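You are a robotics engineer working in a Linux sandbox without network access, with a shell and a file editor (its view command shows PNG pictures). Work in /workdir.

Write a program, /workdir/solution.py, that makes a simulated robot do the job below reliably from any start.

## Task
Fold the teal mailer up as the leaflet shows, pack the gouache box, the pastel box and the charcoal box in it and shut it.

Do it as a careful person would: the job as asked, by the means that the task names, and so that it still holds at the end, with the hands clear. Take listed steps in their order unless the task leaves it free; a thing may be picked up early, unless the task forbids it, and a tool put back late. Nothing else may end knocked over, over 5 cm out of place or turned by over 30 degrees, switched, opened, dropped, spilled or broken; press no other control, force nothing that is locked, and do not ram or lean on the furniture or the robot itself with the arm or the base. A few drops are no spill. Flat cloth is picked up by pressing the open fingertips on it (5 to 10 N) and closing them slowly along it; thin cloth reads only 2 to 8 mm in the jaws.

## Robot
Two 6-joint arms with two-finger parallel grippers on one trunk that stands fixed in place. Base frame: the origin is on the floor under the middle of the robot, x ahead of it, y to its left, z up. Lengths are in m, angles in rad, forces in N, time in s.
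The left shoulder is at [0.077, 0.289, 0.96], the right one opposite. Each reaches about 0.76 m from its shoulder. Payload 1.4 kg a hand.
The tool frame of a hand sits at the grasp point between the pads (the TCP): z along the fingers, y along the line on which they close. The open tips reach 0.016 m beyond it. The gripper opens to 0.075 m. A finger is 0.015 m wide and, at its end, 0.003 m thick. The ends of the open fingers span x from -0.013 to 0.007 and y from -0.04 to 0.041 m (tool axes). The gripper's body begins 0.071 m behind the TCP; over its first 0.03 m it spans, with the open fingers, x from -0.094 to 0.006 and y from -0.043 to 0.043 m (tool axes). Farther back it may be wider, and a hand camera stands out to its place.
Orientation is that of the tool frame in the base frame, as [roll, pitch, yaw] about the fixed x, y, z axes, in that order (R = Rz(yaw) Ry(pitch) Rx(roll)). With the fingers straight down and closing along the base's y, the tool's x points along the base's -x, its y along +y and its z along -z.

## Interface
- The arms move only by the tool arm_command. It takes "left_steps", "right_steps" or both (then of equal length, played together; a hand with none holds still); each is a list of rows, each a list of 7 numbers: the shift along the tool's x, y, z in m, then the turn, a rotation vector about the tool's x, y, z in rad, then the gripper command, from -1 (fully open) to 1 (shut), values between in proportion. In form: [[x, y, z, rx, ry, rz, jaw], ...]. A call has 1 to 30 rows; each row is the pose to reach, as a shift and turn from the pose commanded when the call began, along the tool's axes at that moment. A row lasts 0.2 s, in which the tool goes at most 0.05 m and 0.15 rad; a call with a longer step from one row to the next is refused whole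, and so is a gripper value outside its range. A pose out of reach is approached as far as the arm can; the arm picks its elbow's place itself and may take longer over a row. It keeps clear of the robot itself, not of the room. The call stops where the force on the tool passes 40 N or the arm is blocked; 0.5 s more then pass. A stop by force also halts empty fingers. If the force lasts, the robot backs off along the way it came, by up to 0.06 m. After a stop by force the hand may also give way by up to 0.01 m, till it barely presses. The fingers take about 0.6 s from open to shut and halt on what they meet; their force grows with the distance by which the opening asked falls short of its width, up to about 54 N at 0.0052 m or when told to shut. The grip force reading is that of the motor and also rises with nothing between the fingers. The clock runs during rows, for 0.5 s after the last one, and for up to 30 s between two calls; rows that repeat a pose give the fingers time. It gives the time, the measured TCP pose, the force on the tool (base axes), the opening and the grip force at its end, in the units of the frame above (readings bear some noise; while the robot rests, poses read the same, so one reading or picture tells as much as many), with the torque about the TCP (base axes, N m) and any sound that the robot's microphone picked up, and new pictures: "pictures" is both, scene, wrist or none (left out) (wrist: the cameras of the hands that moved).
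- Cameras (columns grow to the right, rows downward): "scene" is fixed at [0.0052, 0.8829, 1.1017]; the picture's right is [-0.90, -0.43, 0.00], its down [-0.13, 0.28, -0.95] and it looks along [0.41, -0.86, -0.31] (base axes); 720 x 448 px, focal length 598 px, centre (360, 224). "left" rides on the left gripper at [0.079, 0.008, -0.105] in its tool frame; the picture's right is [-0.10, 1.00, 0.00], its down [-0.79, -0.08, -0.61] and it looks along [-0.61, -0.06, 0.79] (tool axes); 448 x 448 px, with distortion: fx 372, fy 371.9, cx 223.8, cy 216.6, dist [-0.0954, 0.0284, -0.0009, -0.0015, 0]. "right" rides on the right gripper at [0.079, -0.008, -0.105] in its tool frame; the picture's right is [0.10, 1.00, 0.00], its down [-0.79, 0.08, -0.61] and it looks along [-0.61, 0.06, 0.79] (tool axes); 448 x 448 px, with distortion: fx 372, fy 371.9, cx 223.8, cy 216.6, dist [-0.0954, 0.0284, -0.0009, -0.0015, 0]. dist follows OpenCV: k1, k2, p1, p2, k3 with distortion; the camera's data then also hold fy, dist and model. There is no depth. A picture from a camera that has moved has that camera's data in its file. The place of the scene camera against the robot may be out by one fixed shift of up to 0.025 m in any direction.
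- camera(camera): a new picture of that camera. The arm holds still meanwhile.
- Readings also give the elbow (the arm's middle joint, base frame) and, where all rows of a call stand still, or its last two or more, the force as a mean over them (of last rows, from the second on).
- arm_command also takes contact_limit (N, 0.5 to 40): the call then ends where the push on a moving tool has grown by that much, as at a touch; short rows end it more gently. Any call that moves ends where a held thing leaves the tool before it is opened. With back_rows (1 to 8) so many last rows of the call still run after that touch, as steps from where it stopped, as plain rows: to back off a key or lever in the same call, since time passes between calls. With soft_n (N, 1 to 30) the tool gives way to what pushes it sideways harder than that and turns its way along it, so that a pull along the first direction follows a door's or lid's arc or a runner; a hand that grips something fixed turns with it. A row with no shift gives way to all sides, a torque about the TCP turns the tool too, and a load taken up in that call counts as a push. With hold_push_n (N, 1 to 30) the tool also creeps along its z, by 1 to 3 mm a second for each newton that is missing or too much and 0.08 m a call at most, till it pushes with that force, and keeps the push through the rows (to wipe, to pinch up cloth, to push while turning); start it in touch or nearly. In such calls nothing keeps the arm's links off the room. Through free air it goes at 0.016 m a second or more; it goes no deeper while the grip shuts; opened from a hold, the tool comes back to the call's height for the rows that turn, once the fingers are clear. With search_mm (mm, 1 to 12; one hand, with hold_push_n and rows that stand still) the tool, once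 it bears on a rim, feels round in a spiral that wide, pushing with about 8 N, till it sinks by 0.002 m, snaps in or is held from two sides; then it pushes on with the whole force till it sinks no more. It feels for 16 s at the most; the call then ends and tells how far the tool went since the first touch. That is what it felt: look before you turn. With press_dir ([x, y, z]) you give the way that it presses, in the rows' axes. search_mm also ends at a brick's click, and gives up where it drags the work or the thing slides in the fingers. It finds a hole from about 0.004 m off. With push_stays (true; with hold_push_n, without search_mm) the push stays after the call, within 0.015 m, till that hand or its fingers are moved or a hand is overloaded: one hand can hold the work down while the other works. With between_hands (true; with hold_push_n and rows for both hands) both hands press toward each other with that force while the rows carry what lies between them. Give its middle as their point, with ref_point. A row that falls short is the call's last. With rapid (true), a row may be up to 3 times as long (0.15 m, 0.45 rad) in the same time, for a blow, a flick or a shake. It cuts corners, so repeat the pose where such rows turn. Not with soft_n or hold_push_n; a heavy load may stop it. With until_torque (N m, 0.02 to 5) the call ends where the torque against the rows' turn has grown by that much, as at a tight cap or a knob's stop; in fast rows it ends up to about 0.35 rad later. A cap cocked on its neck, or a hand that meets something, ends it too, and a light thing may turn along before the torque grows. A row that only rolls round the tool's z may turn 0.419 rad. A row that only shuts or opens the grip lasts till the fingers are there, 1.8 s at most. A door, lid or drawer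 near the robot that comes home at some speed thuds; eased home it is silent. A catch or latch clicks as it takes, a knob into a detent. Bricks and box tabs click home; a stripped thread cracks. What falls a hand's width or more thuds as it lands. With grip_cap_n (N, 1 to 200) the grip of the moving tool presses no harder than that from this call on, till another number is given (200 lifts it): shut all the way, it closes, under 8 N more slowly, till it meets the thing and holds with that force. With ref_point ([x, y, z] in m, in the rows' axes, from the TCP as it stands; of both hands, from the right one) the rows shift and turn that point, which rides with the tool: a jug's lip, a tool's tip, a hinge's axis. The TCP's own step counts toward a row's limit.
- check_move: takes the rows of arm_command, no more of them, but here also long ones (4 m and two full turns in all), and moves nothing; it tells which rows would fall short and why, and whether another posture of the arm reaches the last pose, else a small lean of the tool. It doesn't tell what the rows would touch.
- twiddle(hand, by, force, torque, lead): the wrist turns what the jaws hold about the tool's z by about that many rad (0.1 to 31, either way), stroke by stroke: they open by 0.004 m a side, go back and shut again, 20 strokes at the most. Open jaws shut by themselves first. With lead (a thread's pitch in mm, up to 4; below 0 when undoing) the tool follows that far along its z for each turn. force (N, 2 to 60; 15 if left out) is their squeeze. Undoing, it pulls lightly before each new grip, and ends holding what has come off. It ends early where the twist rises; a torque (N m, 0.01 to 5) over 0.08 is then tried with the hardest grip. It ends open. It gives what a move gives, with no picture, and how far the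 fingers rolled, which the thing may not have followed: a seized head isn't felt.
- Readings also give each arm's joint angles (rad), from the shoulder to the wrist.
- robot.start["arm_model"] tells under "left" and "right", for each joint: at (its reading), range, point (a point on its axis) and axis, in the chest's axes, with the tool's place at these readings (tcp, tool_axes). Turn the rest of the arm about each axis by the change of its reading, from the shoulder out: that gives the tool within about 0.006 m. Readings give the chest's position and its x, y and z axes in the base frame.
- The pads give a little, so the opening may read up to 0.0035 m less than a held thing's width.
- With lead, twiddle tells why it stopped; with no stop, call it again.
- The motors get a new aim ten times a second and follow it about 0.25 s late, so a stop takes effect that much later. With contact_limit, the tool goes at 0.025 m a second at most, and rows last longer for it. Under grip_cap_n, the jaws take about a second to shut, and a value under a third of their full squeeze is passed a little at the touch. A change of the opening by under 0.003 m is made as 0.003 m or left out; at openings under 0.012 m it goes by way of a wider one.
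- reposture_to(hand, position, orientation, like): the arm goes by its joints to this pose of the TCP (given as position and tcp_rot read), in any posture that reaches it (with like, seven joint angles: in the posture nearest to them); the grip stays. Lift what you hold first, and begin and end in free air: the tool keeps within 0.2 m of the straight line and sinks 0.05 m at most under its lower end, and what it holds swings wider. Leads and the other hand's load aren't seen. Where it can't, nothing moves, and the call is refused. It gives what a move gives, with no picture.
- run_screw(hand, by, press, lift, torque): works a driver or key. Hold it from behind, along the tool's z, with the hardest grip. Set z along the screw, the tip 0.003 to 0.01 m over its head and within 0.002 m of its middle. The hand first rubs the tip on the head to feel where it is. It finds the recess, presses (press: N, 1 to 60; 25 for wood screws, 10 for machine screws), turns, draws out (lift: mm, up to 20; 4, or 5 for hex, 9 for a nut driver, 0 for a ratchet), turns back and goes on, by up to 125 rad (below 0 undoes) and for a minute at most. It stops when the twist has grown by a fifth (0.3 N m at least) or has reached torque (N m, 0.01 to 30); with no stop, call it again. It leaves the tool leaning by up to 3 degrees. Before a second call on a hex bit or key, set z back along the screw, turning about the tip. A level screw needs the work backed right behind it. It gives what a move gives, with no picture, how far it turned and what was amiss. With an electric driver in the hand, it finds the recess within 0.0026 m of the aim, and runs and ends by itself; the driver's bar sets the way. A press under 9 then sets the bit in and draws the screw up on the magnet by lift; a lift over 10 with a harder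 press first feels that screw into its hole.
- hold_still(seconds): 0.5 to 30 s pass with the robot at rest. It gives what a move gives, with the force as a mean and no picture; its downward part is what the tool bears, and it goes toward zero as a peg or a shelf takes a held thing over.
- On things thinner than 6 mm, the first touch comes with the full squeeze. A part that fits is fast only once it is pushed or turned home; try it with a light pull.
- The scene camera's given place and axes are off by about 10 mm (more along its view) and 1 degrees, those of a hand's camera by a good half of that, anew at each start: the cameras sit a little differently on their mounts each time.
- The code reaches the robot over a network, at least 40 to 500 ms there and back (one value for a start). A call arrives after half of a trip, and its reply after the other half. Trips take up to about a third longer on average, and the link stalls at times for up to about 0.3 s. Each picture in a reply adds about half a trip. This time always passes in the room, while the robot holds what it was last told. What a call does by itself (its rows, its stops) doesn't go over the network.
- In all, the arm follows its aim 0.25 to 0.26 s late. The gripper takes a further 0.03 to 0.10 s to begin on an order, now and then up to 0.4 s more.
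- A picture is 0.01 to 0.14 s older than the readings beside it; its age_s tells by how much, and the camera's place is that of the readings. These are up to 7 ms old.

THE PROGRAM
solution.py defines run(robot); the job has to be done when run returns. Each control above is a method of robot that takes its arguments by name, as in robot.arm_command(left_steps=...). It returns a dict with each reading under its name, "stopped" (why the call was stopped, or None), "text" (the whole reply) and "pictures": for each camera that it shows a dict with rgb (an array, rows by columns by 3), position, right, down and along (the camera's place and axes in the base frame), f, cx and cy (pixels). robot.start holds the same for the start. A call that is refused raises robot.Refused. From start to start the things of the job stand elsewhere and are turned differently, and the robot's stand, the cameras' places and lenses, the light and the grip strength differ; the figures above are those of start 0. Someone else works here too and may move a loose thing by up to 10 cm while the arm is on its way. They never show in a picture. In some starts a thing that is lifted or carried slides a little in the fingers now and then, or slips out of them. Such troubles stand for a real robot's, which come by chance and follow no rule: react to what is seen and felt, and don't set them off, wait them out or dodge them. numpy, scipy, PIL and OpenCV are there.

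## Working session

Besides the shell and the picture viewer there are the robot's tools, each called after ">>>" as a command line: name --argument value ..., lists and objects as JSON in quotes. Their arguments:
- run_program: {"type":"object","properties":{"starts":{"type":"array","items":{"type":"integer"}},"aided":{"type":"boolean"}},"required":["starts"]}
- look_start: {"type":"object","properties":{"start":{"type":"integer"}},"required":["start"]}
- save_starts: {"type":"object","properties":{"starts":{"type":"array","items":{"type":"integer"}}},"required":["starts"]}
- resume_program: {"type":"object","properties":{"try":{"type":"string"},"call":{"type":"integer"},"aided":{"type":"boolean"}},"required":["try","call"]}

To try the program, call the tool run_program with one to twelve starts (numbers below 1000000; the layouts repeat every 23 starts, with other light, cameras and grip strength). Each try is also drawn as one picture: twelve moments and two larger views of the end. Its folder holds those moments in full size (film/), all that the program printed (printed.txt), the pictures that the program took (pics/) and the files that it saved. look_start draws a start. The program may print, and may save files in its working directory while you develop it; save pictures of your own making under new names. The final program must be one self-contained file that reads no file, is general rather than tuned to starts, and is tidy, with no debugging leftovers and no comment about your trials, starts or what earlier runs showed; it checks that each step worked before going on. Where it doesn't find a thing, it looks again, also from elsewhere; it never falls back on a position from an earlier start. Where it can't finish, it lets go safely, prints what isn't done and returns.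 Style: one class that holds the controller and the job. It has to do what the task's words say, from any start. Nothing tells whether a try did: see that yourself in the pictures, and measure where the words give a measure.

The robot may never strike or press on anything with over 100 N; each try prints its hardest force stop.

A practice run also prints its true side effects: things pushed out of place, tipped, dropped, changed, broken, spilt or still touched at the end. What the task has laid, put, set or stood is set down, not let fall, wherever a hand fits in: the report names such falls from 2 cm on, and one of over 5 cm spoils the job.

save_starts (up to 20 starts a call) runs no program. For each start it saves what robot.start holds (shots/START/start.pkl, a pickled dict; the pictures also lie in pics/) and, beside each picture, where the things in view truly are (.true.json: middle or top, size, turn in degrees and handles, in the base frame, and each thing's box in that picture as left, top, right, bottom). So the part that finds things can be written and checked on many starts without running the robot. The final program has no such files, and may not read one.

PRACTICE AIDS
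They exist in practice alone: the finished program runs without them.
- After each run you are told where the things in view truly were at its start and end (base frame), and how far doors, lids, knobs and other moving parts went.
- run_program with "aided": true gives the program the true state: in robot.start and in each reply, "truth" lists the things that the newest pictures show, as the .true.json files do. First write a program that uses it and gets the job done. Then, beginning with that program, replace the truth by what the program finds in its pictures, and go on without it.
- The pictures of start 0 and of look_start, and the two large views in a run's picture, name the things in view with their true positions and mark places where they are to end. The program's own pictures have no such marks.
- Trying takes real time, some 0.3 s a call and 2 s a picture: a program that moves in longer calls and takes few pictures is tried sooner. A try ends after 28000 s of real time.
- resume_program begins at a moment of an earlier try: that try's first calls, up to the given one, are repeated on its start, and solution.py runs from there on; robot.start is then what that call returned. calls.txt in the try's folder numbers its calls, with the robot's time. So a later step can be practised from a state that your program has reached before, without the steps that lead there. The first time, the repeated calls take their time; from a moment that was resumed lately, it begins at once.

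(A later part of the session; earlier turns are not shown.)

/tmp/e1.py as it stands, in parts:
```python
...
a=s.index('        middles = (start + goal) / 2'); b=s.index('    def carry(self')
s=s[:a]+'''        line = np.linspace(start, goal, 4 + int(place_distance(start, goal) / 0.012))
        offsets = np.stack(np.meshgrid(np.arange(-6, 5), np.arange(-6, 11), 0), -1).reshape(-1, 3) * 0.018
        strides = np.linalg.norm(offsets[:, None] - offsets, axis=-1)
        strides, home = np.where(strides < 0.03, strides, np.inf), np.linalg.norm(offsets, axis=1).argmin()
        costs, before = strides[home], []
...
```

>>> run_program --starts '[1043,1046,1040,1045,1048,1050,1052,1053,1054,1056]'

```text
start 1043: the program ran to its end; ended at 1650 s after 1225 calls; force stops 0; side effects: none; picture: runs/098_start1043/film.png
truly, at the start (base frame, m): teal mailer middle [0.422, 0.113, 0.741], turned -79.0 degrees; gouache box middle [0.428, -0.331, 0.748], turned 81.0 degrees; teal mailer inside top [0.426, 0.113, 0.743], turned -79.0 degrees; pastel box middle [0.306, -0.126, 0.748], turned -78.0 degrees; charcoal box middle [0.499, -0.209, 0.748], turned 49.0 degrees; teal mailer front wall middle [0.331, 0.096, 0.741], turned to 0.0 degrees (shut 90.0, open 0.0); teal mailer left front ear middle [0.31, 0.215, 0.741], turned to -0.0 degrees (shut 90.0, open 0.0); teal mailer right front ear middle [0.354, -0.023, 0.741], turned to -0.0 degrees (shut 90.0, open 0.0); teal mailer left outer wall middle [0.397, 0.242, 0.741], turned to -0.0 degrees (shut 90.0, open 0.0); teal mailer left wall top middle [0.391, 0.279, 0.741], turned to 0.0 degrees (shut 90.0, open 0.0); teal mailer right outer wall middle [0.446, -0.017, 0.741], turned to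 -0.0 degrees (shut 90.0, open 0.0); teal mailer back wall middle [0.513, 0.13, 0.741], turned to -0.0 degrees (shut 90.0, open 0.0); teal mailer left inner wall middle [0.384, 0.314, 0.741], turned to 0.0 degrees (shut 90.0, open 0.0); teal mailer left back ear middle [0.489, 0.249, 0.741], turned to 0.0 degrees (shut 90.0, open 0.0); teal mailer right wall top middle [0.453, -0.053, 0.741], turned to 0.0 degrees (shut 90.0, open 0.0); teal mailer right back ear middle [0.534, 0.01, 0.741], turned to 0.0 degrees (shut 90.0, open 0.0)
truly, at the end (base frame, m): charcoal box middle [0.427, 0.025, 0.785], turned 79.0 degrees; teal mailer left wall top middle [0.446, 0.119, 0.808], turned to 93.2 degrees (shut 90.0, open 0.0); teal mailer right wall top middle [0.411, -0.068, 0.808], turned to 91.2 degrees (shut 90.0, open 0.0); teal mailer left outer wall middle [0.446, 0.123, 0.775], turned to 89.6 degrees (shut 90.0, open 0.0); violet segment middle [0.309, 0.529, 0.752], turned -101.0 degrees; teal mailer right outer wall middle [0.411, -0.071, 0.775], turned to 89.6 degrees (shut 90.0, open 0.0); teal mailer right inner wall middle [0.412, -0.064, 0.775], turned to 88.2 degrees (shut 90.0, open 0.0); teal mailer right lid wing middle [0.414, -0.059, 0.781], turned to 92.5 degrees (shut 90.0, open 0.0); teal mailer front wall middle [0.37, 0.037, 0.775], turned to 89.3 degrees (shut 90.0, open 0.0); green segment middle [0.379, 0.529, 0.752], turned 94.0 degrees; teal mailer tuck flap middle [0.373, 0.036, 0.774], turned to 88.4 degrees (shut 90.0, open 0.0); teal mailer lid middle [0.429, 0.026, 0.806], turned to 91.2 degrees (shut 90.0, open 0.0); orange triangle middle [0.485, 0.531, 0.752], turned 0.0 degrees; vermilion segment middle [0.311, 0.617, 0.753],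 turned 79.0 degrees; teal mailer back wall middle [0.486, 0.015, 0.775], turned to 91.1 degrees (shut 90.0, open 0.0); red segment middle [0.379, 0.617, 0.752], turned 93.0 degrees
truly, parts that move: teal mailer front wall turns from 90 (shut) to 0 (open) degrees: 0 at the start, 0 to 147.9 on the way, 89.3 at the end; teal mailer left front ear turns from 90 (shut) to 0 (open) degrees: -0 at the start, -27.8 to 149.6 on the way, 89.5 at the end; teal mailer right front ear turns from 90 (shut) to 0 (open) degrees: -0 at the start, -27.8 to 153.2 on the way, 89.5 at the end; teal mailer left outer wall turns from 90 (shut) to 0 (open) degrees: -0 at the start, -0 to 90.4 on the way, 89.6 at the end; teal mailer left wall top turns from 90 (shut) to 0 (open) degrees: 0 at the start, -0.1 to 99.7 on the way, 93.2 at the end; teal mailer right outer wall turns from 90 (shut) to 0 (open) degrees: -0 at the start, -0 to 90.4 on the way, 89.6 at the end; teal mailer back wall turns from 90 (shut) to 0 (open) degrees: -0 at the start, -0.1 to 143.2 on the way, 91.1 at the end; teal mailer left inner wall turns from 90 (shut) to 0 (open) degrees: 0 at the start, -0.1 to 110.6 on the way, 86.2 at the end
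gouache box: the gouache box has been moved

start 1046: the program ran to its end; ended at 1399 s after 1325 calls; force stops 0; side effects: none; picture: runs/098_start1046/film.png
truly, at the start (base frame, m): teal mailer middle [0.435, 0.226, 0.742], turned 28.0 degrees; gouache box middle [0.45, -0.08, 0.748], turned 154.0 degrees; teal mailer inside top [0.433, 0.23, 0.743], turned 28.0 degrees; pastel box middle [0.521, -0.289, 0.748], turned -74.0 degrees; charcoal box middle [0.405, -0.253, 0.748], turned -25.0 degrees; teal mailer left outer wall middle [0.319, 0.164, 0.742], turned to -0.0 degrees (shut 90.0, open 0.0); teal mailer left wall top middle [0.286, 0.146, 0.742], turned to -0.0 degrees (shut 90.0, open 0.0); teal mailer left front ear middle [0.371, 0.089, 0.742], turned to -0.0 degrees (shut 90.0, open 0.0); teal mailer left back ear middle [0.285, 0.249, 0.742], turned to -0.0 degrees (shut 90.0, open 0.0); teal mailer left inner wall middle [0.254, 0.129, 0.741], turned to -0.0 degrees (shut 90.0, open 0.0); teal mailer front wall middle [0.479, 0.145, 0.742], turned to -0.0 degrees (shut 90.0, open 0.0); teal mailer back wall middle [0.391, 0.308, 0.742], turned to -0.0 degrees (shut 90.0, open 0.0); teal mailer left lid wing middle [0.249, 0.335, 0.742], turned to -0.0 degrees (shut 90.0, open 0.0); teal mailer lid middle [0.348, 0.388, 0.742], turned to -0.0 degrees (shut 90.0, open 0.0); teal mailer right outer wall middle [0.551, 0.289, 0.742], turned to 0.0 degrees (shut 90.0, open 0.0); teal mailer right front ear middle [0.585, 0.204, 0.742], turned to -0.0 degrees (shut 90.0, open 0.0)
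truly, at the end (base frame, m): teal mailer middle [0.411, 0.025, 0.741], turned -104.0 degrees; charcoal box middle [0.413, 0.028, 0.785], turned -104.0 degrees; teal mailer left wall top middle [0.435, 0.118, 0.808], turned to 93.0 degrees (shut 90.0, open 0.0); teal mailer right wall top middle [0.387, -0.067, 0.808], turned to 91.2 degrees (shut 90.0, open 0.0); teal mailer left outer wall middle [0.435, 0.121, 0.775], turned to 89.6 degrees (shut 90.0, open 0.0); teal mailer left lid wing middle [0.433, 0.108, 0.781], turned to 94.4 degrees (shut 90.0, open 0.0); teal mailer left inner wall middle [0.434, 0.114, 0.775], turned to 86.4 degrees (shut 90.0, open 0.0); teal mailer right outer wall middle [0.387, -0.07, 0.775], turned to 89.6 degrees (shut 90.0, open 0.0); teal mailer right inner wall middle [0.388, -0.063, 0.775], turned to 88.2 degrees (shut 90.0, open 0.0); teal mailer right lid wing middle [0.391, -0.058, 0.781], turned to 93.0 degrees (shut 90.0, open 0.0); teal mailer front wall middle [0.353, 0.04, 0.775], turned to 89.3 degrees (shut 90.0, open 0.0); teal mailer tuck flap middle [0.356, 0.039, 0.774], turned to 88.2 degrees (shut 90.0, open 0.0); teal mailer lid middle [0.411, 0.025, 0.806], turned to 91.4 degrees (shut 90.0, open 0.0); green segment middle [0.429, 0.579, 0.752], turned 94.0 degrees; teal mailer back wall middle [0.468, 0.011, 0.775], turned to 90.9 degrees (shut 90.0, open 0.0)
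truly, parts that move: teal mailer left outer wall turns from 90 (shut) to 0 (open) degrees: -0 at the start, -0.2 to 90.4 on the way, 89.6 at the end; teal mailer left wall top turns from 90 (shut) to 0 (open) degrees: -0 at the start, -0.1 to 99.8 on the way, 93 at the end; teal mailer left front ear turns from 90 (shut) to 0 (open) degrees: -0 at the start, -13.3 to 152.1 on the way, 89.5 at the end; teal mailer left back ear turns from 90 (shut) to 0 (open) degrees: -0 at the start, -12.6 to 163.5 on the way, 89.5 at the end; teal mailer left inner wall turns from 90 (shut) to 0 (open) degrees: -0 at the start, -0.1 to 109.7 on the way, 86.4 at the end; teal mailer front wall turns from 90 (shut) to 0 (open) degrees: -0 at the start, -0 to 142.6 on the way, 89.3 at the end; teal mailer back wall turns from 90 (shut) to 0 (open) degrees: -0 at the start, -0.1 to 142.1 on the way, 90.9 at the end; teal mailer left lid wing turns from 90 (shut) to 0 (open) degrees: -0 at the start, -0 to 162.7 on the way, 94.4 at the end
front and back walls: the left hand cannot reach its aim

start 1040: the program ran to its end; ended at 1397 s after 1310 calls; force stops 0; side effects: none; picture: runs/098_start1040/film.png
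truly, at the start (base frame, m): teal mailer middle [0.29, 0.204, 0.742], turned -60.0 degrees; gouache box middle [0.594, 0.059, 0.748], turned 150.0 degrees; teal mailer inside top [0.294, 0.206, 0.743], turned -60.0 degrees; pastel box middle [0.639, -0.252, 0.748], turned -135.0 degrees; charcoal box middle [0.624, -0.136, 0.748], turned 69.0 degrees; teal mailer right outer wall middle [0.356, 0.09, 0.742], turned to 0.0 degrees (shut 90.0, open 0.0); teal mailer right front ear middle [0.272, 0.053, 0.742], turned to -0.0 degrees (shut 90.0, open 0.0); teal mailer front wall middle [0.21, 0.158, 0.742], turned to -0.0 degrees (shut 90.0, open 0.0); teal mailer right wall top middle [0.374, 0.058, 0.742], turned to -0.0 degrees (shut 90.0, open 0.0); teal mailer right back ear middle [0.43, 0.144, 0.742], turned to -0.0 degrees (shut 90.0, open 0.0); teal mailer back wall middle [0.371, 0.25, 0.742], turned to 0.0 degrees (shut 90.0, open 0.0); teal mailer right inner wall middle [0.392, 0.026, 0.742], turned to -0.0 degrees (shut 90.0, open 0.0); teal mailer left outer wall middle [0.224, 0.318, 0.742], turned to 0.0 degrees (shut 90.0, open 0.0); teal mailer left front ear middle [0.151, 0.264, 0.742], turned to -0.0 degrees (shut 90.0, open 0.0); teal mailer right lid wing middle [0.505, 0.199, 0.742], turned to -0.0 degrees (shut 90.0, open 0.0); teal mailer lid middle [0.449, 0.295, 0.742], turned to -0.0 degrees (shut 90.0, open 0.0)
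truly, at the end (base frame, m): teal mailer middle [0.432, 0.033, 0.741], turned -109.0 degrees; teal mailer left wall top middle [0.463, 0.123, 0.808], turned to 93.4 degrees (shut 90.0, open 0.0); teal mailer right wall top middle [0.402, -0.057, 0.808], turned to 91.6 degrees (shut 90.0, open 0.0); teal mailer left outer wall middle [0.464, 0.126, 0.775], turned to 89.6 degrees (shut 90.0, open 0.0); teal mailer left inner wall middle [0.462, 0.119, 0.775], turned to 86.0 degrees (shut 90.0, open 0.0); orange triangle middle [0.109, 0.506, 0.752], turned 45.0 degrees; teal mailer front wall middle [0.376, 0.052, 0.775], turned to 89.4 degrees (shut 90.0, open 0.0); teal mailer tuck flap middle [0.379, 0.051, 0.774], turned to 88.3 degrees (shut 90.0, open 0.0); teal mailer right outer wall middle [0.401, -0.06, 0.775], turned to 89.6 degrees (shut 90.0, open 0.0); teal mailer right inner wall middle [0.403, -0.053, 0.775], turned to 87.8 degrees (shut 90.0, open 0.0); teal mailer right lid wing middle [0.405, -0.049, 0.781], turned to 90.9 degrees (shut 90.0, open 0.0); teal mailer lid middle [0.433, 0.033, 0.806], turned to 91.3 degrees (shut 90.0, open 0.0); teal mailer back wall middle [0.488, 0.014, 0.775], turned to 91.0 degrees (shut 90.0, open 0.0)
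truly, parts that move: teal mailer right outer wall turns from 90 (shut) to 0 (open) degrees: 0 at the start, 0 to 90.4 on the way, 89.6 at the end; teal mailer right front ear turns from 90 (shut) to 0 (open) degrees: -0 at the start, -24.3 to 158.3 on the way, 89.5 at the end; teal mailer front wall turns from 90 (shut) to 0 (open) degrees: -0 at the start, -0 to 146.7 on the way, 89.4 at the end; teal mailer right wall top turns from 90 (shut) to 0 (open) degrees: -0 at the start, -0.1 to 99.6 on the way, 91.6 at the end; teal mailer right back ear turns from 90 (shut) to 0 (open) degrees: -0 at the start, -16.6 to 159 on the way, 89.5 at the end; teal mailer back wall turns from 90 (shut) to 0 (open) degrees: 0 at the start, -0.1 to 143.7 on the way, 91 at the end; teal mailer right inner wall turns from 90 (shut) to 0 (open) degrees: -0 at the start, -0 to 109.5 on the way, 87.8 at the end; teal mailer left outer wall turns from 90 (shut) to 0 (open) degrees: 0 at the start, 0 to 90.4 on the way, 89.6 at the end
front and back walls: the right hand cannot reach its aim
pastel box: the right hand was stopped: stopped in row 3 (right hand): the held thing left the tool; the commanded pose is now the measured one

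start 1045: the program ran to its end; ended at 1300 s after 1270 calls; force stops 0; side effects: none; picture: runs/098_start1045/film.png
truly, at the start (base frame, m): teal mailer middle [0.301, 0.126, 0.742], turned -23.0 degrees; gouache box middle [0.662, -0.036, 0.748], turned 129.0 degrees; teal mailer inside top [0.302, 0.13, 0.743], turned -23.0 degrees; pastel box middle [0.489, -0.151, 0.748], turned 118.0 degrees; charcoal box middle [0.578, -0.074, 0.748], turned -34.0 degrees; teal mailer back wall middle [0.336, 0.211, 0.742], turned to 0.0 degrees (shut 90.0, open 0.0); teal mailer right back ear middle [0.448, 0.163, 0.742], turned to -0.0 degrees (shut 90.0, open 0.0); teal mailer right outer wall middle [0.422, 0.075, 0.742], turned to 0.0 degrees (shut 90.0, open 0.0); teal mailer lid middle [0.371, 0.295, 0.742], turned to -0.0 degrees (shut 90.0, open 0.0); teal mailer right lid wing middle [0.475, 0.252, 0.742], turned to -0.0 degrees (shut 90.0, open 0.0); teal mailer right wall top middle [0.456, 0.061, 0.742], turned to -0.0 degrees (shut 90.0, open 0.0); teal mailer front wall middle [0.265, 0.041, 0.742], turned to -0.0 degrees (shut 90.0, open 0.0); teal mailer left back ear middle [0.224, 0.257, 0.742], turned to -0.0 degrees (shut 90.0, open 0.0); teal mailer left outer wall middle [0.179, 0.177, 0.742], turned to 0.0 degrees (shut 90.0, open 0.0); teal mailer right front ear middle [0.377, -0.005, 0.742], turned to -0.0 degrees (shut 90.0, open 0.0); teal mailer right inner wall middle [0.49, 0.047, 0.742], turned to -0.0 degrees (shut 90.0, open 0.0)
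truly, at the end (base frame, m): teal mailer middle [0.41, 0.023, 0.741], turned -104.0 degrees; teal mailer left wall top middle [0.432, 0.116, 0.808], turned to 92.9 degrees (shut 90.0, open 0.0); teal mailer right wall top middle [0.387, -0.069, 0.808], turned to 91.5 degrees (shut 90.0, open 0.0); teal mailer left outer wall middle [0.433, 0.119, 0.775], turned to 89.6 degrees (shut 90.0, open 0.0); teal mailer left lid wing middle [0.431, 0.105, 0.781], turned to 95.1 degrees (shut 90.0, open 0.0); teal mailer left inner wall middle [0.431, 0.112, 0.775], turned to 86.5 degrees (shut 90.0, open 0.0); teal mailer right outer wall middle [0.386, -0.073, 0.775], turned to 89.6 degrees (shut 90.0, open 0.0); teal mailer right inner wall middle [0.388, -0.066, 0.775], turned to 87.9 degrees (shut 90.0, open 0.0); teal mailer right lid wing middle [0.39, -0.061, 0.781], turned to 92.6 degrees (shut 90.0, open 0.0); teal mailer front wall middle [0.352, 0.037, 0.775], turned to 89.4 degrees (shut 90.0, open 0.0); teal mailer tuck flap middle [0.355, 0.036, 0.774], turned to 88.2 degrees (shut 90.0, open 0.0); teal mailer lid middle [0.41, 0.023, 0.806], turned to 91.4 degrees (shut 90.0, open 0.0); teal mailer back wall middle [0.466, 0.009, 0.775], turned to 90.9 degrees (shut 90.0, open 0.0)
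truly, parts that move: teal mailer back wall turns from 90 (shut) to 0 (open) degrees: 0 at the start, -0.1 to 144.7 on the way, 90.9 at the end; teal mailer right back ear turns from 90 (shut) to 0 (open) degrees: -0 at the start, -18.9 to 158.5 on the way, 89.5 at the end; teal mailer right outer wall turns from 90 (shut) to 0 (open) degrees: 0 at the start, 0 to 90.4 on the way, 89.6 at the end; teal mailer lid turns from 90 (shut) to 0 (open) degrees: -0 at the start, -36.9 to 91.4 on the way, 91.4 at the end; teal mailer right lid wing turns from 90 (shut) to 0 (open) degrees: -0 at the start, -2.7 to 159.6 on the way, 92.6 at the end; teal mailer right wall top turns from 90 (shut) to 0 (open) degrees: -0 at the start, -0.1 to 98.4 on the way, 91.5 at the end; teal mailer front wall turns from 90 (shut) to 0 (open) degrees: -0 at the start, -0 to 148.9 on the way, 89.4 at the end; teal mailer left back ear turns from 90 (shut) to 0 (open) degrees: -0 at the start, -18.9 to 164.6 on the way, 89.5 at the end
front and back walls: the right hand cannot reach its aim

start 1048: the program ran to its end; ended at 1176 s after 1186 calls; force stops 0; side effects: none; picture: runs/098_start1048/film.png
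truly, at the start (base frame, m): teal mailer middle [0.346, 0.093, 0.741], turned -76.0 degrees; gouache box middle [0.513, -0.175, 0.748], turned -27.0 degrees; teal mailer inside top [0.35, 0.094, 0.743], turned -76.0 degrees; pastel box middle [0.37, -0.172, 0.75], turned -135.0 degrees; charcoal box middle [0.407, -0.312, 0.748], turned -148.0 degrees; teal mailer front wall middle [0.257, 0.071, 0.741], turned to 0.0 degrees (shut 90.0, open 0.0); teal mailer right front ear middle [0.288, -0.047, 0.741], turned to -0.0 degrees (shut 90.0, open 0.0); teal mailer left front ear middle [0.228, 0.189, 0.741], turned to -0.0 degrees (shut 90.0, open 0.0); teal mailer right outer wall middle [0.379, -0.035, 0.742], turned to 0.0 degrees (shut 90.0, open 0.0); teal mailer left outer wall middle [0.314, 0.221, 0.741], turned to 0.0 degrees (shut 90.0, open 0.0); teal mailer right wall top middle [0.388, -0.07, 0.742], turned to -0.0 degrees (shut 90.0, open 0.0); teal mailer back wall middle [0.436, 0.116, 0.741], turned to -0.0 degrees (shut 90.0, open 0.0); teal mailer left wall top middle [0.305, 0.257, 0.741], turned to 0.0 degrees (shut 90.0, open 0.0); teal mailer right back ear middle [0.464, -0.002, 0.741], turned to -0.0 degrees (shut 90.0, open 0.0); teal mailer right inner wall middle [0.397, -0.105, 0.741], turned to -0.0 degrees (shut 90.0, open 0.0); teal mailer left back ear middle [0.405, 0.233, 0.741], turned to 0.0 degrees (shut 90.0, open 0.0)
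truly, at the end (base frame, m): teal mailer middle [0.417, 0.023, 0.741], turned -102.0 degrees; charcoal box middle [0.419, 0.02, 0.785], turned -102.0 degrees; teal mailer left wall top middle [0.436, 0.116, 0.808], turned to 93.2 degrees (shut 90.0, open 0.0); teal mailer right wall top middle [0.398, -0.07, 0.808], turned to 91.7 degrees (shut 90.0, open 0.0); teal mailer left outer wall middle [0.437, 0.12, 0.775], turned to 89.6 degrees (shut 90.0, open 0.0); teal mailer left inner wall middle [0.436, 0.113, 0.775], turned to 86.1 degrees (shut 90.0, open 0.0); teal mailer right outer wall middle [0.397, -0.073, 0.775], turned to 89.6 degrees (shut 90.0, open 0.0); teal mailer right inner wall middle [0.399, -0.066, 0.775], turned to 87.7 degrees (shut 90.0, open 0.0); teal mailer right lid wing middle [0.401, -0.062, 0.781], turned to 91.4 degrees (shut 90.0, open 0.0); teal mailer front wall middle [0.359, 0.035, 0.775], turned to 89.3 degrees (shut 90.0, open 0.0); teal mailer tuck flap middle [0.362, 0.035, 0.774], turned to 88.4 degrees (shut 90.0, open 0.0); teal mailer lid middle [0.417, 0.023, 0.806], turned to 91.2 degrees (shut 90.0, open 0.0); violet segment middle [0.309, 0.579, 0.752], turned -101.0 degrees; green segment middle [0.379, 0.579, 0.752], turned 94.0 degrees; teal mailer back wall middle [0.474, 0.011, 0.775], turned to 91.1 degrees (shut 90.0, open 0.0); orange triangle middle [0.485, 0.581, 0.752], turned 0.0 degrees
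truly, parts that move: teal mailer front wall turns from 90 (shut) to 0 (open) degrees: 0 at the start, 0 to 146.6 on the way, 89.3 at the end; teal mailer right front ear turns from 90 (shut) to 0 (open) degrees: -0 at the start, -24 to 158.7 on the way, 89.5 at the end; teal mailer left front ear turns from 90 (shut) to 0 (open) degrees: -0 at the start, -24 to 154.7 on the way, 89.5 at the end; teal mailer right outer wall turns from 90 (shut) to 0 (open) degrees: 0 at the start, 0 to 90.4 on the way, 89.6 at the end; teal mailer left outer wall turns from 90 (shut) to 0 (open) degrees: 0 at the start, 0 to 90.4 on the way, 89.6 at the end; teal mailer right wall top turns from 90 (shut) to 0 (open) degrees: -0 at the start, -0.2 to 99.6 on the way, 91.7 at the end; teal mailer back wall turns from 90 (shut) to 0 (open) degrees: -0 at the start, -0 to 143.5 on the way, 91.1 at the end; teal mailer left wall top turns from 90 (shut) to 0 (open) degrees: 0 at the start, -0.2 to 98.5 on the way, 93.2 at the end

start 1050: the program ran to its end; ended at 1323 s after 1353 calls; force stops 1, the hardest at 40 N; side effects: none; picture: runs/098_start1050/film.png
truly, at the start (base frame, m): teal mailer middle [0.327, 0.127, 0.741], turned -24.0 degrees; gouache box middle [0.72, -0.096, 0.748], turned 29.0 degrees; teal mailer inside top [0.328, 0.13, 0.743], turned -24.0 degrees; pastel box middle [0.565, -0.22, 0.748], turned -52.0 degrees; charcoal box middle [0.579, -0.085, 0.748], turned 129.0 degrees; teal mailer front wall middle [0.29, 0.042, 0.741], turned to 0.0 degrees (shut 90.0, open 0.0); teal mailer back wall middle [0.364, 0.212, 0.741], turned to -0.0 degrees (shut 90.0, open 0.0); teal mailer left outer wall middle [0.206, 0.18, 0.741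], turned to -0.0 degrees (shut 90.0, open 0.0); teal mailer right outer wall middle [0.448, 0.074, 0.741], turned to -0.0 degrees (shut 90.0, open 0.0); teal mailer left front ear middle [0.179, 0.092, 0.741], turned to -0.0 degrees (shut 90.0, open 0.0); teal mailer right front ear middle [0.401, -0.005, 0.741], turned to -0.0 degrees (shut 90.0, open 0.0); teal mailer left back ear middle [0.252, 0.259, 0.741], turned to 0.0 degrees (shut 90.0, open 0.0); teal mailer right back ear middle [0.474, 0.162, 0.741], turned to 0.0 degrees (shut 90.0, open 0.0); teal mailer left wall top middle [0.172, 0.195, 0.741], turned to 0.0 degrees (shut 90.0, open 0.0); teal mailer right wall top middle [0.481, 0.059, 0.741], turned to 0.0 degrees (shut 90.0, open 0.0); teal mailer lid middle [0.4, 0.295, 0.741], turned to -0.0 degrees (shut 90.0, open 0.0)
truly, at the end (base frame, m): teal mailer middle [0.414, 0.028, 0.741], turned -102.0 degrees; charcoal box middle [0.413, 0.029, 0.785], turned -102.0 degrees; teal mailer left wall top middle [0.434, 0.121, 0.808], turned to 93.2 degrees (shut 90.0, open 0.0); teal mailer right wall top middle [0.395, -0.065, 0.808], turned to 91.4 degrees (shut 90.0, open 0.0); teal mailer left outer wall middle [0.435, 0.124, 0.775], turned to 89.6 degrees (shut 90.0, open 0.0); teal mailer left lid wing middle [0.434, 0.113, 0.781], turned to 89.1 degrees (shut 90.0, open 0.0); teal mailer left inner wall middle [0.433, 0.117, 0.775], turned to 86.1 degrees (shut 90.0, open 0.0); teal mailer right outer wall middle [0.394, -0.068, 0.775], turned to 89.6 degrees (shut 90.0, open 0.0); teal mailer right inner wall middle [0.395, -0.061, 0.775], turned to 88.0 degrees (shut 90.0, open 0.0); teal mailer right lid wing middle [0.398, -0.056,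 0.781], turned to 92.2 degrees (shut 90.0, open 0.0); orange triangle middle [0.109, 0.506, 0.752], turned 45.0 degrees; teal mailer front wall middle [0.356, 0.04, 0.775], turned to 89.3 degrees (shut 90.0, open 0.0); teal mailer tuck flap middle [0.359, 0.04, 0.774], turned to 88.1 degrees (shut 90.0, open 0.0); teal mailer lid middle [0.415, 0.028, 0.806], turned to 91.5 degrees (shut 90.0, open 0.0); teal mailer back wall middle [0.472, 0.016, 0.775], turned to 90.8 degrees (shut 90.0, open 0.0)
truly, parts that move: teal mailer front wall turns from 90 (shut) to 0 (open) degrees: 0 at the start, 0 to 148.3 on the way, 89.3 at the end; teal mailer back wall turns from 90 (shut) to 0 (open) degrees: -0 at the start, -0.5 to 139.8 on the way, 90.8 at the end; teal mailer left outer wall turns from 90 (shut) to 0 (open) degrees: -0 at the start, -0.1 to 90.4 on the way, 89.6 at the end; teal mailer right outer wall turns from 90 (shut) to 0 (open) degrees: -0 at the start, -0 to 90.4 on the way, 89.6 at the end; teal mailer left front ear turns from 90 (shut) to 0 (open) degrees: -0 at the start, -27.8 to 150.8 on the way, 89.5 at the end; teal mailer right front ear turns from 90 (shut) to 0 (open) degrees: -0 at the start, -27.8 to 157.8 on the way, 89.5 at the end; teal mailer left back ear turns from 90 (shut) to 0 (open) degrees: 0 at the start, -7.6 to 163.3 on the way, 89.5 at the end; teal mailer right back ear turns from 90 (shut) to 0 (open) degrees: 0 at the start, -7.6 to 154 on the way, 89.5 at the end
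front and back walls: the right hand cannot reach its aim
front and back walls: the right hand was stopped: stopped in row 4 (right hand): the force on the tool passed its limit at 40 N (the readings are from after the stop); the commanded pose is now the measured one
charcoal box: the charcoal box has been moved

start 1052: the program ran to its end; ended at 1303 s after 1144 calls; force stops 0; side effects: none; picture: runs/098_start1052/film.png
truly, at the start (base frame, m): teal mailer middle [0.431, -0.035, 0.742], turned -56.0 degrees; gouache box middle [0.548, -0.269, 0.751], turned 109.0 degrees; teal mailer inside top [0.434, -0.032, 0.743], turned -56.0 degrees; pastel box middle [0.363, -0.327, 0.748], turned 59.0 degrees; charcoal box middle [0.461, -0.34, 0.748], turned -101.0 degrees; teal mailer left front ear middle [0.287, 0.015, 0.741], turned to 0.0 degrees (shut 90.0, open 0.0); teal mailer left outer wall middle [0.357, 0.075, 0.742], turned to -0.0 degrees (shut 90.0, open 0.0); teal mailer front wall middle [0.354, -0.086, 0.741], turned to 0.0 degrees (shut 90.0, open 0.0); teal mailer left wall top middle [0.337, 0.106, 0.742], turned to -0.0 degrees (shut 90.0, open 0.0); teal mailer left inner wall middle [0.316, 0.136, 0.742], turned to -0.0 degrees (shut 90.0, open 0.0); teal mailer left back ear middle [0.439, 0.117, 0.742], turned to 0.0 degrees (shut 90.0, open 0.0); teal mailer right front ear middle [0.423, -0.186, 0.741], turned to -0.0 degrees (shut 90.0, open 0.0); teal mailer back wall middle [0.508, 0.017, 0.742], turned to -0.0 degrees (shut 90.0, open 0.0); teal mailer right outer wall middle [0.504, -0.144, 0.742], turned to 0.0 degrees (shut 90.0, open 0.0); teal mailer left lid wing middle [0.521, 0.161, 0.742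], turned to 0.0 degrees (shut 90.0, open 0.0); teal mailer right wall top middle [0.525, -0.175, 0.742], turned to -0.0 degrees (shut 90.0, open 0.0)
truly, at the end (base frame, m): teal mailer middle [0.415, 0.022, 0.741], turned -103.0 degrees; charcoal box middle [0.417, 0.024, 0.785], turned -103.0 degrees; teal mailer left wall top middle [0.436, 0.115, 0.808], turned to 93.3 degrees (shut 90.0, open 0.0); teal mailer right wall top middle [0.394, -0.071, 0.808], turned to 90.9 degrees (shut 90.0, open 0.0); teal mailer left outer wall middle [0.437, 0.118, 0.775], turned to 89.6 degrees (shut 90.0, open 0.0); teal mailer right outer wall middle [0.393, -0.074, 0.775], turned to 89.6 degrees (shut 90.0, open 0.0); teal mailer right inner wall middle [0.395, -0.067, 0.775], turned to 88.5 degrees (shut 90.0, open 0.0); teal mailer right lid wing middle [0.397, -0.061, 0.781], turned to 94.0 degrees (shut 90.0, open 0.0); teal mailer front wall middle [0.357, 0.035, 0.775], turned to 89.3 degrees (shut 90.0, open 0.0); teal mailer tuck flap middle [0.36, 0.035, 0.774], turned to 88.4 degrees (shut 90.0, open 0.0); teal mailer lid middle [0.415, 0.022, 0.806], turned to 91.3 degrees (shut 90.0, open 0.0); teal mailer back wall middle [0.472, 0.009, 0.775], turned to 91.1 degrees (shut 90.0, open 0.0)
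truly, parts that move: teal mailer left front ear turns from 90 (shut) to 0 (open) degrees: 0 at the start, -28 to 153.9 on the way, 89.5 at the end; teal mailer left outer wall turns from 90 (shut) to 0 (open) degrees: -0 at the start, -0.1 to 90.4 on the way, 89.6 at the end; teal mailer front wall turns from 90 (shut) to 0 (open) degrees: 0 at the start, 0 to 148.4 on the way, 89.3 at the end; teal mailer left wall top turns from 90 (shut) to 0 (open) degrees: -0 at the start, -0.2 to 99.2 on the way, 93.3 at the end; teal mailer left inner wall turns from 90 (shut) to 0 (open) degrees: -0 at the start, -0.2 to 104.5 on the way, 86.1 at the end; teal mailer left back ear turns from 90 (shut) to 0 (open) degrees: 0 at the start, -14.7 to 159.6 on the way, 89.5 at the end; teal mailer right front ear turns from 90 (shut) to 0 (open) degrees: -0 at the start, -28 to 156.8 on the way, 89.5 at the end; teal mailer back wall turns from 90 (shut) to 0 (open) degrees: -0 at the start, -0.1 to 143.1 on the way, 91.1 at the end
clearing: the pastel box has been moved

start 1053: the program ran to its end; ended at 1324 s after 1246 calls; force stops 0; side effects: none; picture: runs/098_start1053/film.png
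truly, at the start (base frame, m): teal mailer middle [0.328, 0.04, 0.741], turned -63.0 degrees; gouache box middle [0.447, -0.325, 0.748], turned -38.0 degrees; teal mailer inside top [0.332, 0.042, 0.743], turned -63.0 degrees; pastel box middle [0.322, -0.321, 0.748], turned 6.0 degrees; charcoal box middle [0.405, -0.192, 0.751], turned 28.0 degrees; teal mailer front wall middle [0.246, -0.001, 0.741], turned to 0.0 degrees (shut 90.0, open 0.0); teal mailer right front ear middle [0.301, -0.109, 0.741], turned to -0.0 degrees (shut 90.0, open 0.0); teal mailer left front ear middle [0.192, 0.108, 0.741], turned to -0.0 degrees (shut 90.0, open 0.0); teal mailer right outer wall middle [0.387, -0.078, 0.742], turned to 0.0 degrees (shut 90.0, open 0.0); teal mailer left outer wall middle [0.269, 0.158, 0.741], turned to -0.0 degrees (shut 90.0, open 0.0); teal mailer back wall middle [0.411, 0.081, 0.741], turned to -0.0 degrees (shut 90.0, open 0.0); teal mailer right wall top middle [0.404, -0.111, 0.742], turned to -0.0 degrees (shut 90.0, open 0.0); teal mailer left wall top middle [0.253, 0.191, 0.741], turned to 0.0 degrees (shut 90.0, open 0.0); teal mailer right back ear middle [0.464, -0.028, 0.741], turned to -0.0 degrees (shut 90.0, open 0.0); teal mailer left back ear middle [0.355, 0.189, 0.741], turned to 0.0 degrees (shut 90.0, open 0.0); teal mailer right inner wall middle [0.42, -0.144, 0.741], turned to -0.0 degrees (shut 90.0, open 0.0)
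truly, at the end (base frame, m): teal mailer middle [0.41, 0.015, 0.741], turned -105.0 degrees; charcoal box middle [0.408, 0.011, 0.785], turned 75.0 degrees; teal mailer right wall top middle [0.385, -0.077, 0.808], turned to 91.1 degrees (shut 90.0, open 0.0); teal mailer left wall top middle [0.435, 0.107, 0.808], turned to 93.3 degrees (shut 90.0, open 0.0); teal mailer right outer wall middle [0.384, -0.08, 0.775], turned to 89.6 degrees (shut 90.0, open 0.0); violet segment middle [0.259, 0.529, 0.752], turned -101.0 degrees; teal mailer left outer wall middle [0.436, 0.11, 0.775], turned to 89.6 degrees (shut 90.0, open 0.0); teal mailer right inner wall middle [0.386, -0.073, 0.775], turned to 88.3 degrees (shut 90.0, open 0.0); teal mailer right lid wing middle [0.389, -0.068, 0.781], turned to 92.9 degrees (shut 90.0, open 0.0); teal mailer left lid wing middle [0.434, 0.098, 0.781], turned to 92.8 degrees (shut 90.0, open 0.0); teal mailer left inner wall middle [0.434, 0.104, 0.775], turned to 86.1 degrees (shut 90.0, open 0.0); teal mailer front wall middle [0.353, 0.031, 0.775], turned to 89.4 degrees (shut 90.0, open 0.0); teal mailer tuck flap middle [0.356, 0.03, 0.774], turned to 88.1 degrees (shut 90.0, open 0.0); teal mailer lid middle [0.411, 0.015, 0.806], turned to 91.5 degrees (shut 90.0, open 0.0); vermilion segment middle [0.261, 0.617, 0.753], turned 79.0 degrees; leaflet middle [0.631, -0.275, 0.873], turned -90.0 degrees
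truly, parts that move: teal mailer front wall turns from 90 (shut) to 0 (open) degrees: 0 at the start, -0.1 to 147.6 on the way, 89.4 at the end; teal mailer right front ear turns from 90 (shut) to 0 (open) degrees: -0 at the start, -27 to 151.3 on the way, 89.5 at the end; teal mailer left front ear turns from 90 (shut) to 0 (open) degrees: -0 at the start, -27 to 154.8 on the way, 89.5 at the end; teal mailer right outer wall turns from 90 (shut) to 0 (open) degrees: 0 at the start, 0 to 90.4 on the way, 89.6 at the end; teal mailer left outer wall turns from 90 (shut) to 0 (open) degrees: -0 at the start, -0 to 90.4 on the way, 89.6 at the end; teal mailer back wall turns from 90 (shut) to 0 (open) degrees: -0 at the start, -0.1 to 144.8 on the way, 90.8 at the end; teal mailer right wall top turns from 90 (shut) to 0 (open) degrees: -0 at the start, -0.1 to 99.7 on the way, 91.1 at the end; teal mailer left wall top turns from 90 (shut) to 0 (open) degrees: 0 at the start, -0.1 to 99.9 on the way, 93.3 at the end
clearing: the pastel box is not in the fingers

start 1054: the program ran to its end; ended at 1539 s after 1310 calls; force stops 0; side effects: none; picture: runs/098_start1054/film.png
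truly, at the start (base frame, m): teal mailer middle [0.511, 0.183, 0.742], turned 13.0 degrees; gouache box middle [0.581, -0.092, 0.748], turned 20.0 degrees; teal mailer inside top [0.51, 0.187, 0.743], turned 13.0 degrees; pastel box middle [0.38, -0.047, 0.748], turned -86.0 degrees; charcoal box middle [0.497, -0.236, 0.748], turned -81.0 degrees; teal mailer left back ear middle [0.372, 0.245, 0.742], turned to -0.0 degrees (shut 90.0, open 0.0); teal mailer left wall top middle [0.346, 0.145, 0.742], turned to -0.0 degrees (shut 90.0, open 0.0); teal mailer left outer wall middle [0.382, 0.154, 0.742], turned to 0.0 degrees (shut 90.0, open 0.0); teal mailer left inner wall middle [0.311, 0.137, 0.742], turned to -0.0 degrees (shut 90.0, open 0.0); teal mailer left lid wing middle [0.361, 0.337, 0.742], turned to -0.0 degrees (shut 90.0, open 0.0); teal mailer left front ear middle [0.413, 0.067, 0.742], turned to -0.0 degrees (shut 90.0, open 0.0); teal mailer back wall middle [0.49, 0.273, 0.742], turned to 0.0 degrees (shut 90.0, open 0.0); teal mailer lid middle [0.47, 0.362, 0.742], turned to -0.0 degrees (shut 90.0, open 0.0); teal mailer front wall middle [0.531, 0.093, 0.742], turned to -0.0 degrees (shut 90.0, open 0.0); teal mailer tuck flap middle [0.451, 0.447, 0.742], turned to 0.0 degrees (shut 90.0, open 0.0); teal mailer right back ear middle [0.609, 0.299, 0.742], turned to -0.0 degrees (shut 90.0, open 0.0)
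truly, at the end (base frame, m): teal mailer middle [0.42, 0.029, 0.741], turned -101.0 degrees; charcoal box middle [0.419, 0.031, 0.785], turned -101.0 degrees; teal mailer left wall top middle [0.439, 0.123, 0.808], turned to 93.3 degrees (shut 90.0, open 0.0); teal mailer right wall top middle [0.401, -0.064, 0.808], turned to 91.6 degrees (shut 90.0, open 0.0); teal mailer left outer wall middle [0.439, 0.126, 0.775], turned to 89.6 degrees (shut 90.0, open 0.0); teal mailer left lid wing middle [0.438, 0.113, 0.781], turned to 93.5 degrees (shut 90.0, open 0.0); teal mailer left inner wall middle [0.438, 0.119, 0.775], turned to 86.1 degrees (shut 90.0, open 0.0); teal mailer right front ear middle [0.368, -0.057, 0.774], turned to 89.5 degrees (shut 90.0, open 0.0); teal mailer right outer wall middle [0.4, -0.067, 0.775], turned to 89.6 degrees (shut 90.0, open 0.0); teal mailer right inner wall middle [0.401, -0.06, 0.775], turned to 87.8 degrees (shut 90.0, open 0.0); teal mailer front wall middle [0.361, 0.041, 0.775], turned to 89.3 degrees (shut 90.0, open 0.0); teal mailer right lid wing middle [0.404, -0.055, 0.781], turned to 92.5 degrees (shut 90.0, open 0.0); teal mailer tuck flap middle [0.364, 0.041, 0.774], turned to 88.3 degrees (shut 90.0, open 0.0); teal mailer lid middle [0.42, 0.029, 0.806], turned to 91.3 degrees (shut 90.0, open 0.0); violet segment middle [0.359, 0.579, 0.752], turned -101.0 degrees; teal mailer back wall middle [0.477, 0.018, 0.775], turned to 91.0 degrees (shut 90.0, open 0.0)
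truly, parts that move: teal mailer left back ear turns from 90 (shut) to 0 (open) degrees: -0 at the start, -12.3 to 161.6 on the way, 89.5 at the end; teal mailer left wall top turns from 90 (shut) to 0 (open) degrees: -0 at the start, -0.1 to 99.7 on the way, 93.3 at the end; teal mailer left outer wall turns from 90 (shut) to 0 (open) degrees: 0 at the start, 0 to 90.4 on the way, 89.6 at the end; teal mailer left inner wall turns from 90 (shut) to 0 (open) degrees: -0 at the start, -0.1 to 110.3 on the way, 86.1 at the end; teal mailer left lid wing turns from 90 (shut) to 0 (open) degrees: -0 at the start, -0 to 160.5 on the way, 93.5 at the end; teal mailer left front ear turns from 90 (shut) to 0 (open) degrees: -0 at the start, -21.7 to 151.5 on the way, 89.5 at the end; teal mailer back wall turns from 90 (shut) to 0 (open) degrees: 0 at the start, -0.1 to 141.9 on the way, 91 at the end; teal mailer lid turns from 90 (shut) to 0 (open) degrees: -0 at the start, -36.9 to 91.3 on the way, 91.3 at the end
pastel box: the pastel box has been moved

start 1056: the program ran to its end; ended at 1716 s after 1481 calls; force stops 0; side effects: none; picture: runs/098_start1056/film.png
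truly, at the start (base frame, m): teal mailer middle [0.324, 0.179, 0.741], turned -33.0 degrees; gouache box middle [0.571, -0.037, 0.748], turned -87.0 degrees; teal mailer inside top [0.326, 0.183, 0.743], turned -33.0 degrees; pastel box middle [0.441, -0.158, 0.748], turned -40.0 degrees; charcoal box middle [0.469, -0.062, 0.748], turned -42.0 degrees; teal mailer back wall middle [0.375, 0.257, 0.741], turned to -0.0 degrees (shut 90.0, open 0.0); teal mailer left back ear middle [0.272, 0.322, 0.741], turned to 0.0 degrees (shut 90.0, open 0.0); teal mailer left outer wall middle [0.214, 0.251, 0.741], turned to -0.0 degrees (shut 90.0, open 0.0); teal mailer front wall middle [0.274, 0.102, 0.741], turned to 0.0 degrees (shut 90.0, open 0.0); teal mailer lid middle [0.424, 0.333, 0.741], turned to -0.0 degrees (shut 90.0, open 0.0); teal mailer left wall top middle [0.183, 0.271, 0.741], turned to 0.0 degrees (shut 90.0, open 0.0); teal mailer right back ear middle [0.476, 0.19, 0.741], turned to 0.0 degrees (shut 90.0, open 0.0); teal mailer right outer wall middle [0.435, 0.107, 0.741], turned to -0.0 degrees (shut 90.0, open 0.0); teal mailer left front ear middle [0.173, 0.169, 0.741], turned to -0.0 degrees (shut 90.0, open 0.0); teal mailer left lid wing middle [0.33, 0.394, 0.741], turned to 0.0 degrees (shut 90.0, open 0.0); teal mailer left inner wall middle [0.152, 0.291, 0.741], turned to 0.0 degrees (shut 90.0, open 0.0)
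truly, at the end (base frame, m): teal mailer middle [0.405, 0.055, 0.741], turned -103.0 degrees; charcoal box middle [0.405, 0.054, 0.785], turned -103.0 degrees; teal mailer left wall top middle [0.426, 0.148, 0.808], turned to 92.8 degrees (shut 90.0, open 0.0); teal mailer left outer wall middle [0.427, 0.151, 0.775], turned to 89.6 degrees (shut 90.0, open 0.0); teal mailer left inner wall middle [0.425, 0.144, 0.775], turned to 86.6 degrees (shut 90.0, open 0.0); teal mailer front wall middle [0.347, 0.068, 0.775], turned to 89.4 degrees (shut 90.0, open 0.0); teal mailer tuck flap middle [0.35, 0.068, 0.774], turned to 88.2 degrees (shut 90.0, open 0.0); teal mailer lid middle [0.405, 0.055, 0.806], turned to 91.4 degrees (shut 90.0, open 0.0); teal mailer right wall top middle [0.383, -0.038, 0.808], turned to 92.0 degrees (shut 90.0, open 0.0); teal mailer right outer wall middle [0.383, -0.041, 0.775], turned to 89.6 degrees (shut 90.0, open 0.0); teal mailer right inner wall middle [0.384, -0.034, 0.775], turned to 87.4 degrees (shut 90.0, open 0.0); teal mailer right lid wing middle [0.387, -0.029, 0.781], turned to 91.7 degrees (shut 90.0, open 0.0); teal mailer right back ear middle [0.415, -0.045, 0.773], turned to 89.5 degrees (shut 90.0, open 0.0); teal mailer back wall middle [0.462, 0.042, 0.775], turned to 90.9 degrees (shut 90.0, open 0.0)
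truly, parts that move: teal mailer back wall turns from 90 (shut) to 0 (open) degrees: -0 at the start, -0.3 to 139.3 on the way, 90.9 at the end; teal mailer left back ear turns from 90 (shut) to 0 (open) degrees: 0 at the start, -6.8 to 168.2 on the way, 89.5 at the end; teal mailer left outer wall turns from 90 (shut) to 0 (open) degrees: -0 at the start, -0.1 to 90.4 on the way, 89.6 at the end; teal mailer front wall turns from 90 (shut) to 0 (open) degrees: 0 at the start, 0 to 149 on the way, 89.4 at the end; teal mailer lid turns from 90 (shut) to 0 (open) degrees: -0 at the start, -35.6 to 91.4 on the way, 91.4 at the end; teal mailer left wall top turns from 90 (shut) to 0 (open) degrees: 0 at the start, -0.2 to 99.7 on the way, 92.8 at the end; teal mailer right back ear turns from 90 (shut) to 0 (open) degrees: 0 at the start, -6.8 to 158.9 on the way, 89.5 at the end; teal mailer right outer wall turns from 90 (shut) to 0 (open) degrees: -0 at the start, -0 to 90.5 on the way, 89.6 at the end
right side wall: the right hand cannot reach its aim
```

```bash
cd /workdir && cp solution.py final_098.py && python3 - <<'EOF'
import cv2, glob, numpy as np, re
rows=[]
for s in (1040,1045,1056,1050):
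    d=f'/workdir/runs/098_start{s}'
    L=[l.split() for l in open(d+'/calls.txt') if l[0].isdigit()]
    pics=sorted(glob.glob(d+'/pics/*_right.png'), key=lambda p:int(re.findall(r'(\d+)_right',p)[0]))
    best=[]
    for p in pics[-26:]:
        best.append(cv2.resize(cv2.imread(p),(150,150),interpolation=cv2.INTER_AREA))
    row=np.hstack(best[::3]); cv2.putText(row,str(s),(3,16),0,.6,(0,0,255),2); rows.append(row)
cv2.imwrite('/workdir/view/a.png',np.vstack(rows))
EOF
```

```text
(no output)
```

View /workdir/view/a.png

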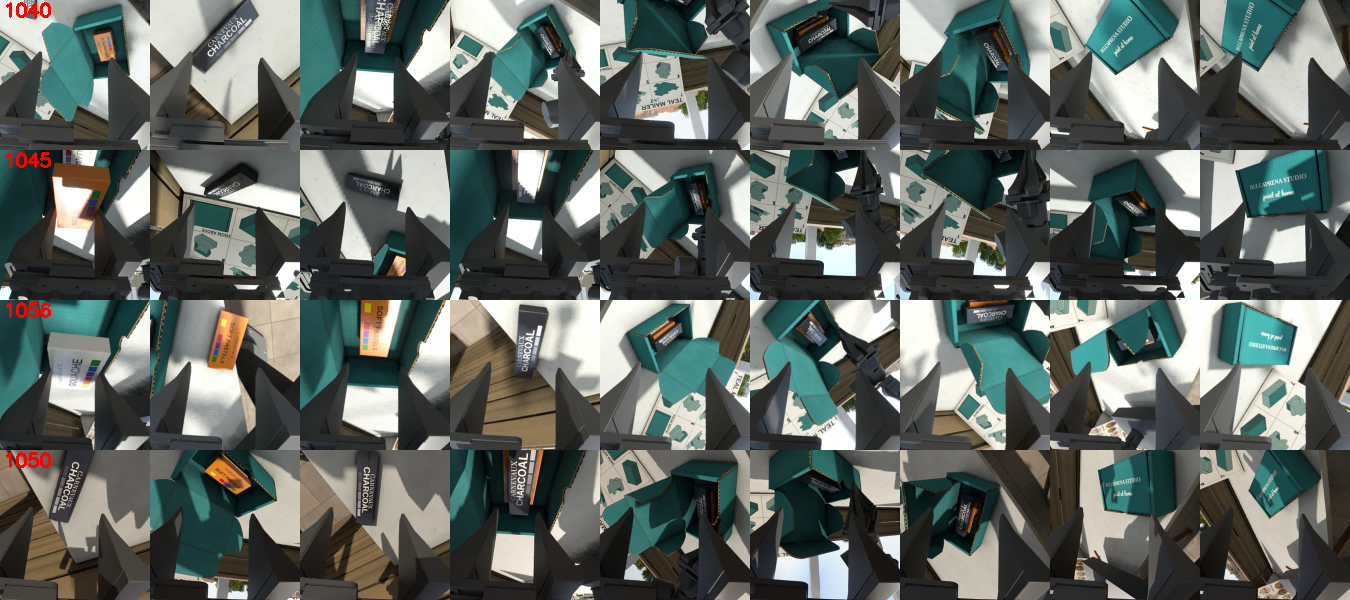

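```bash
cd /workdir && python3 - <<'EOF'
import cv2, glob, numpy as np, re
rows=[]
for s in (1040,1045):
    d=f'/workdir/runs/098_start{s}'
    pics=sorted(glob.glob(d+'/pics/*_right.png'), key=lambda p:int(re.findall(r'(\d+)_right',p)[0]))
    row=np.hstack([cv2.resize(cv2.imread(p),(120,120),interpolation=cv2.INTER_AREA) for p in pics[-36:-25]])
    cv2.putText(row,str(s),(3,16),0,.6,(0,0,255),2); rows.append(row)
ends=[cv2.resize(cv2.imread(sorted(glob.glob(d+'/film/*.png'))[-1]),(264,164),interpolation=cv2.INTER_AREA) for d in sorted(glob.glob('/workdir/runs/098_*'))]
rows+= [np.hstack(ends[:5]),np.hstack(ends[5:])]
cv2.imwrite('/workdir/view/a.png',np.vstack(rows))
EOF
```

```text
(no output)
```

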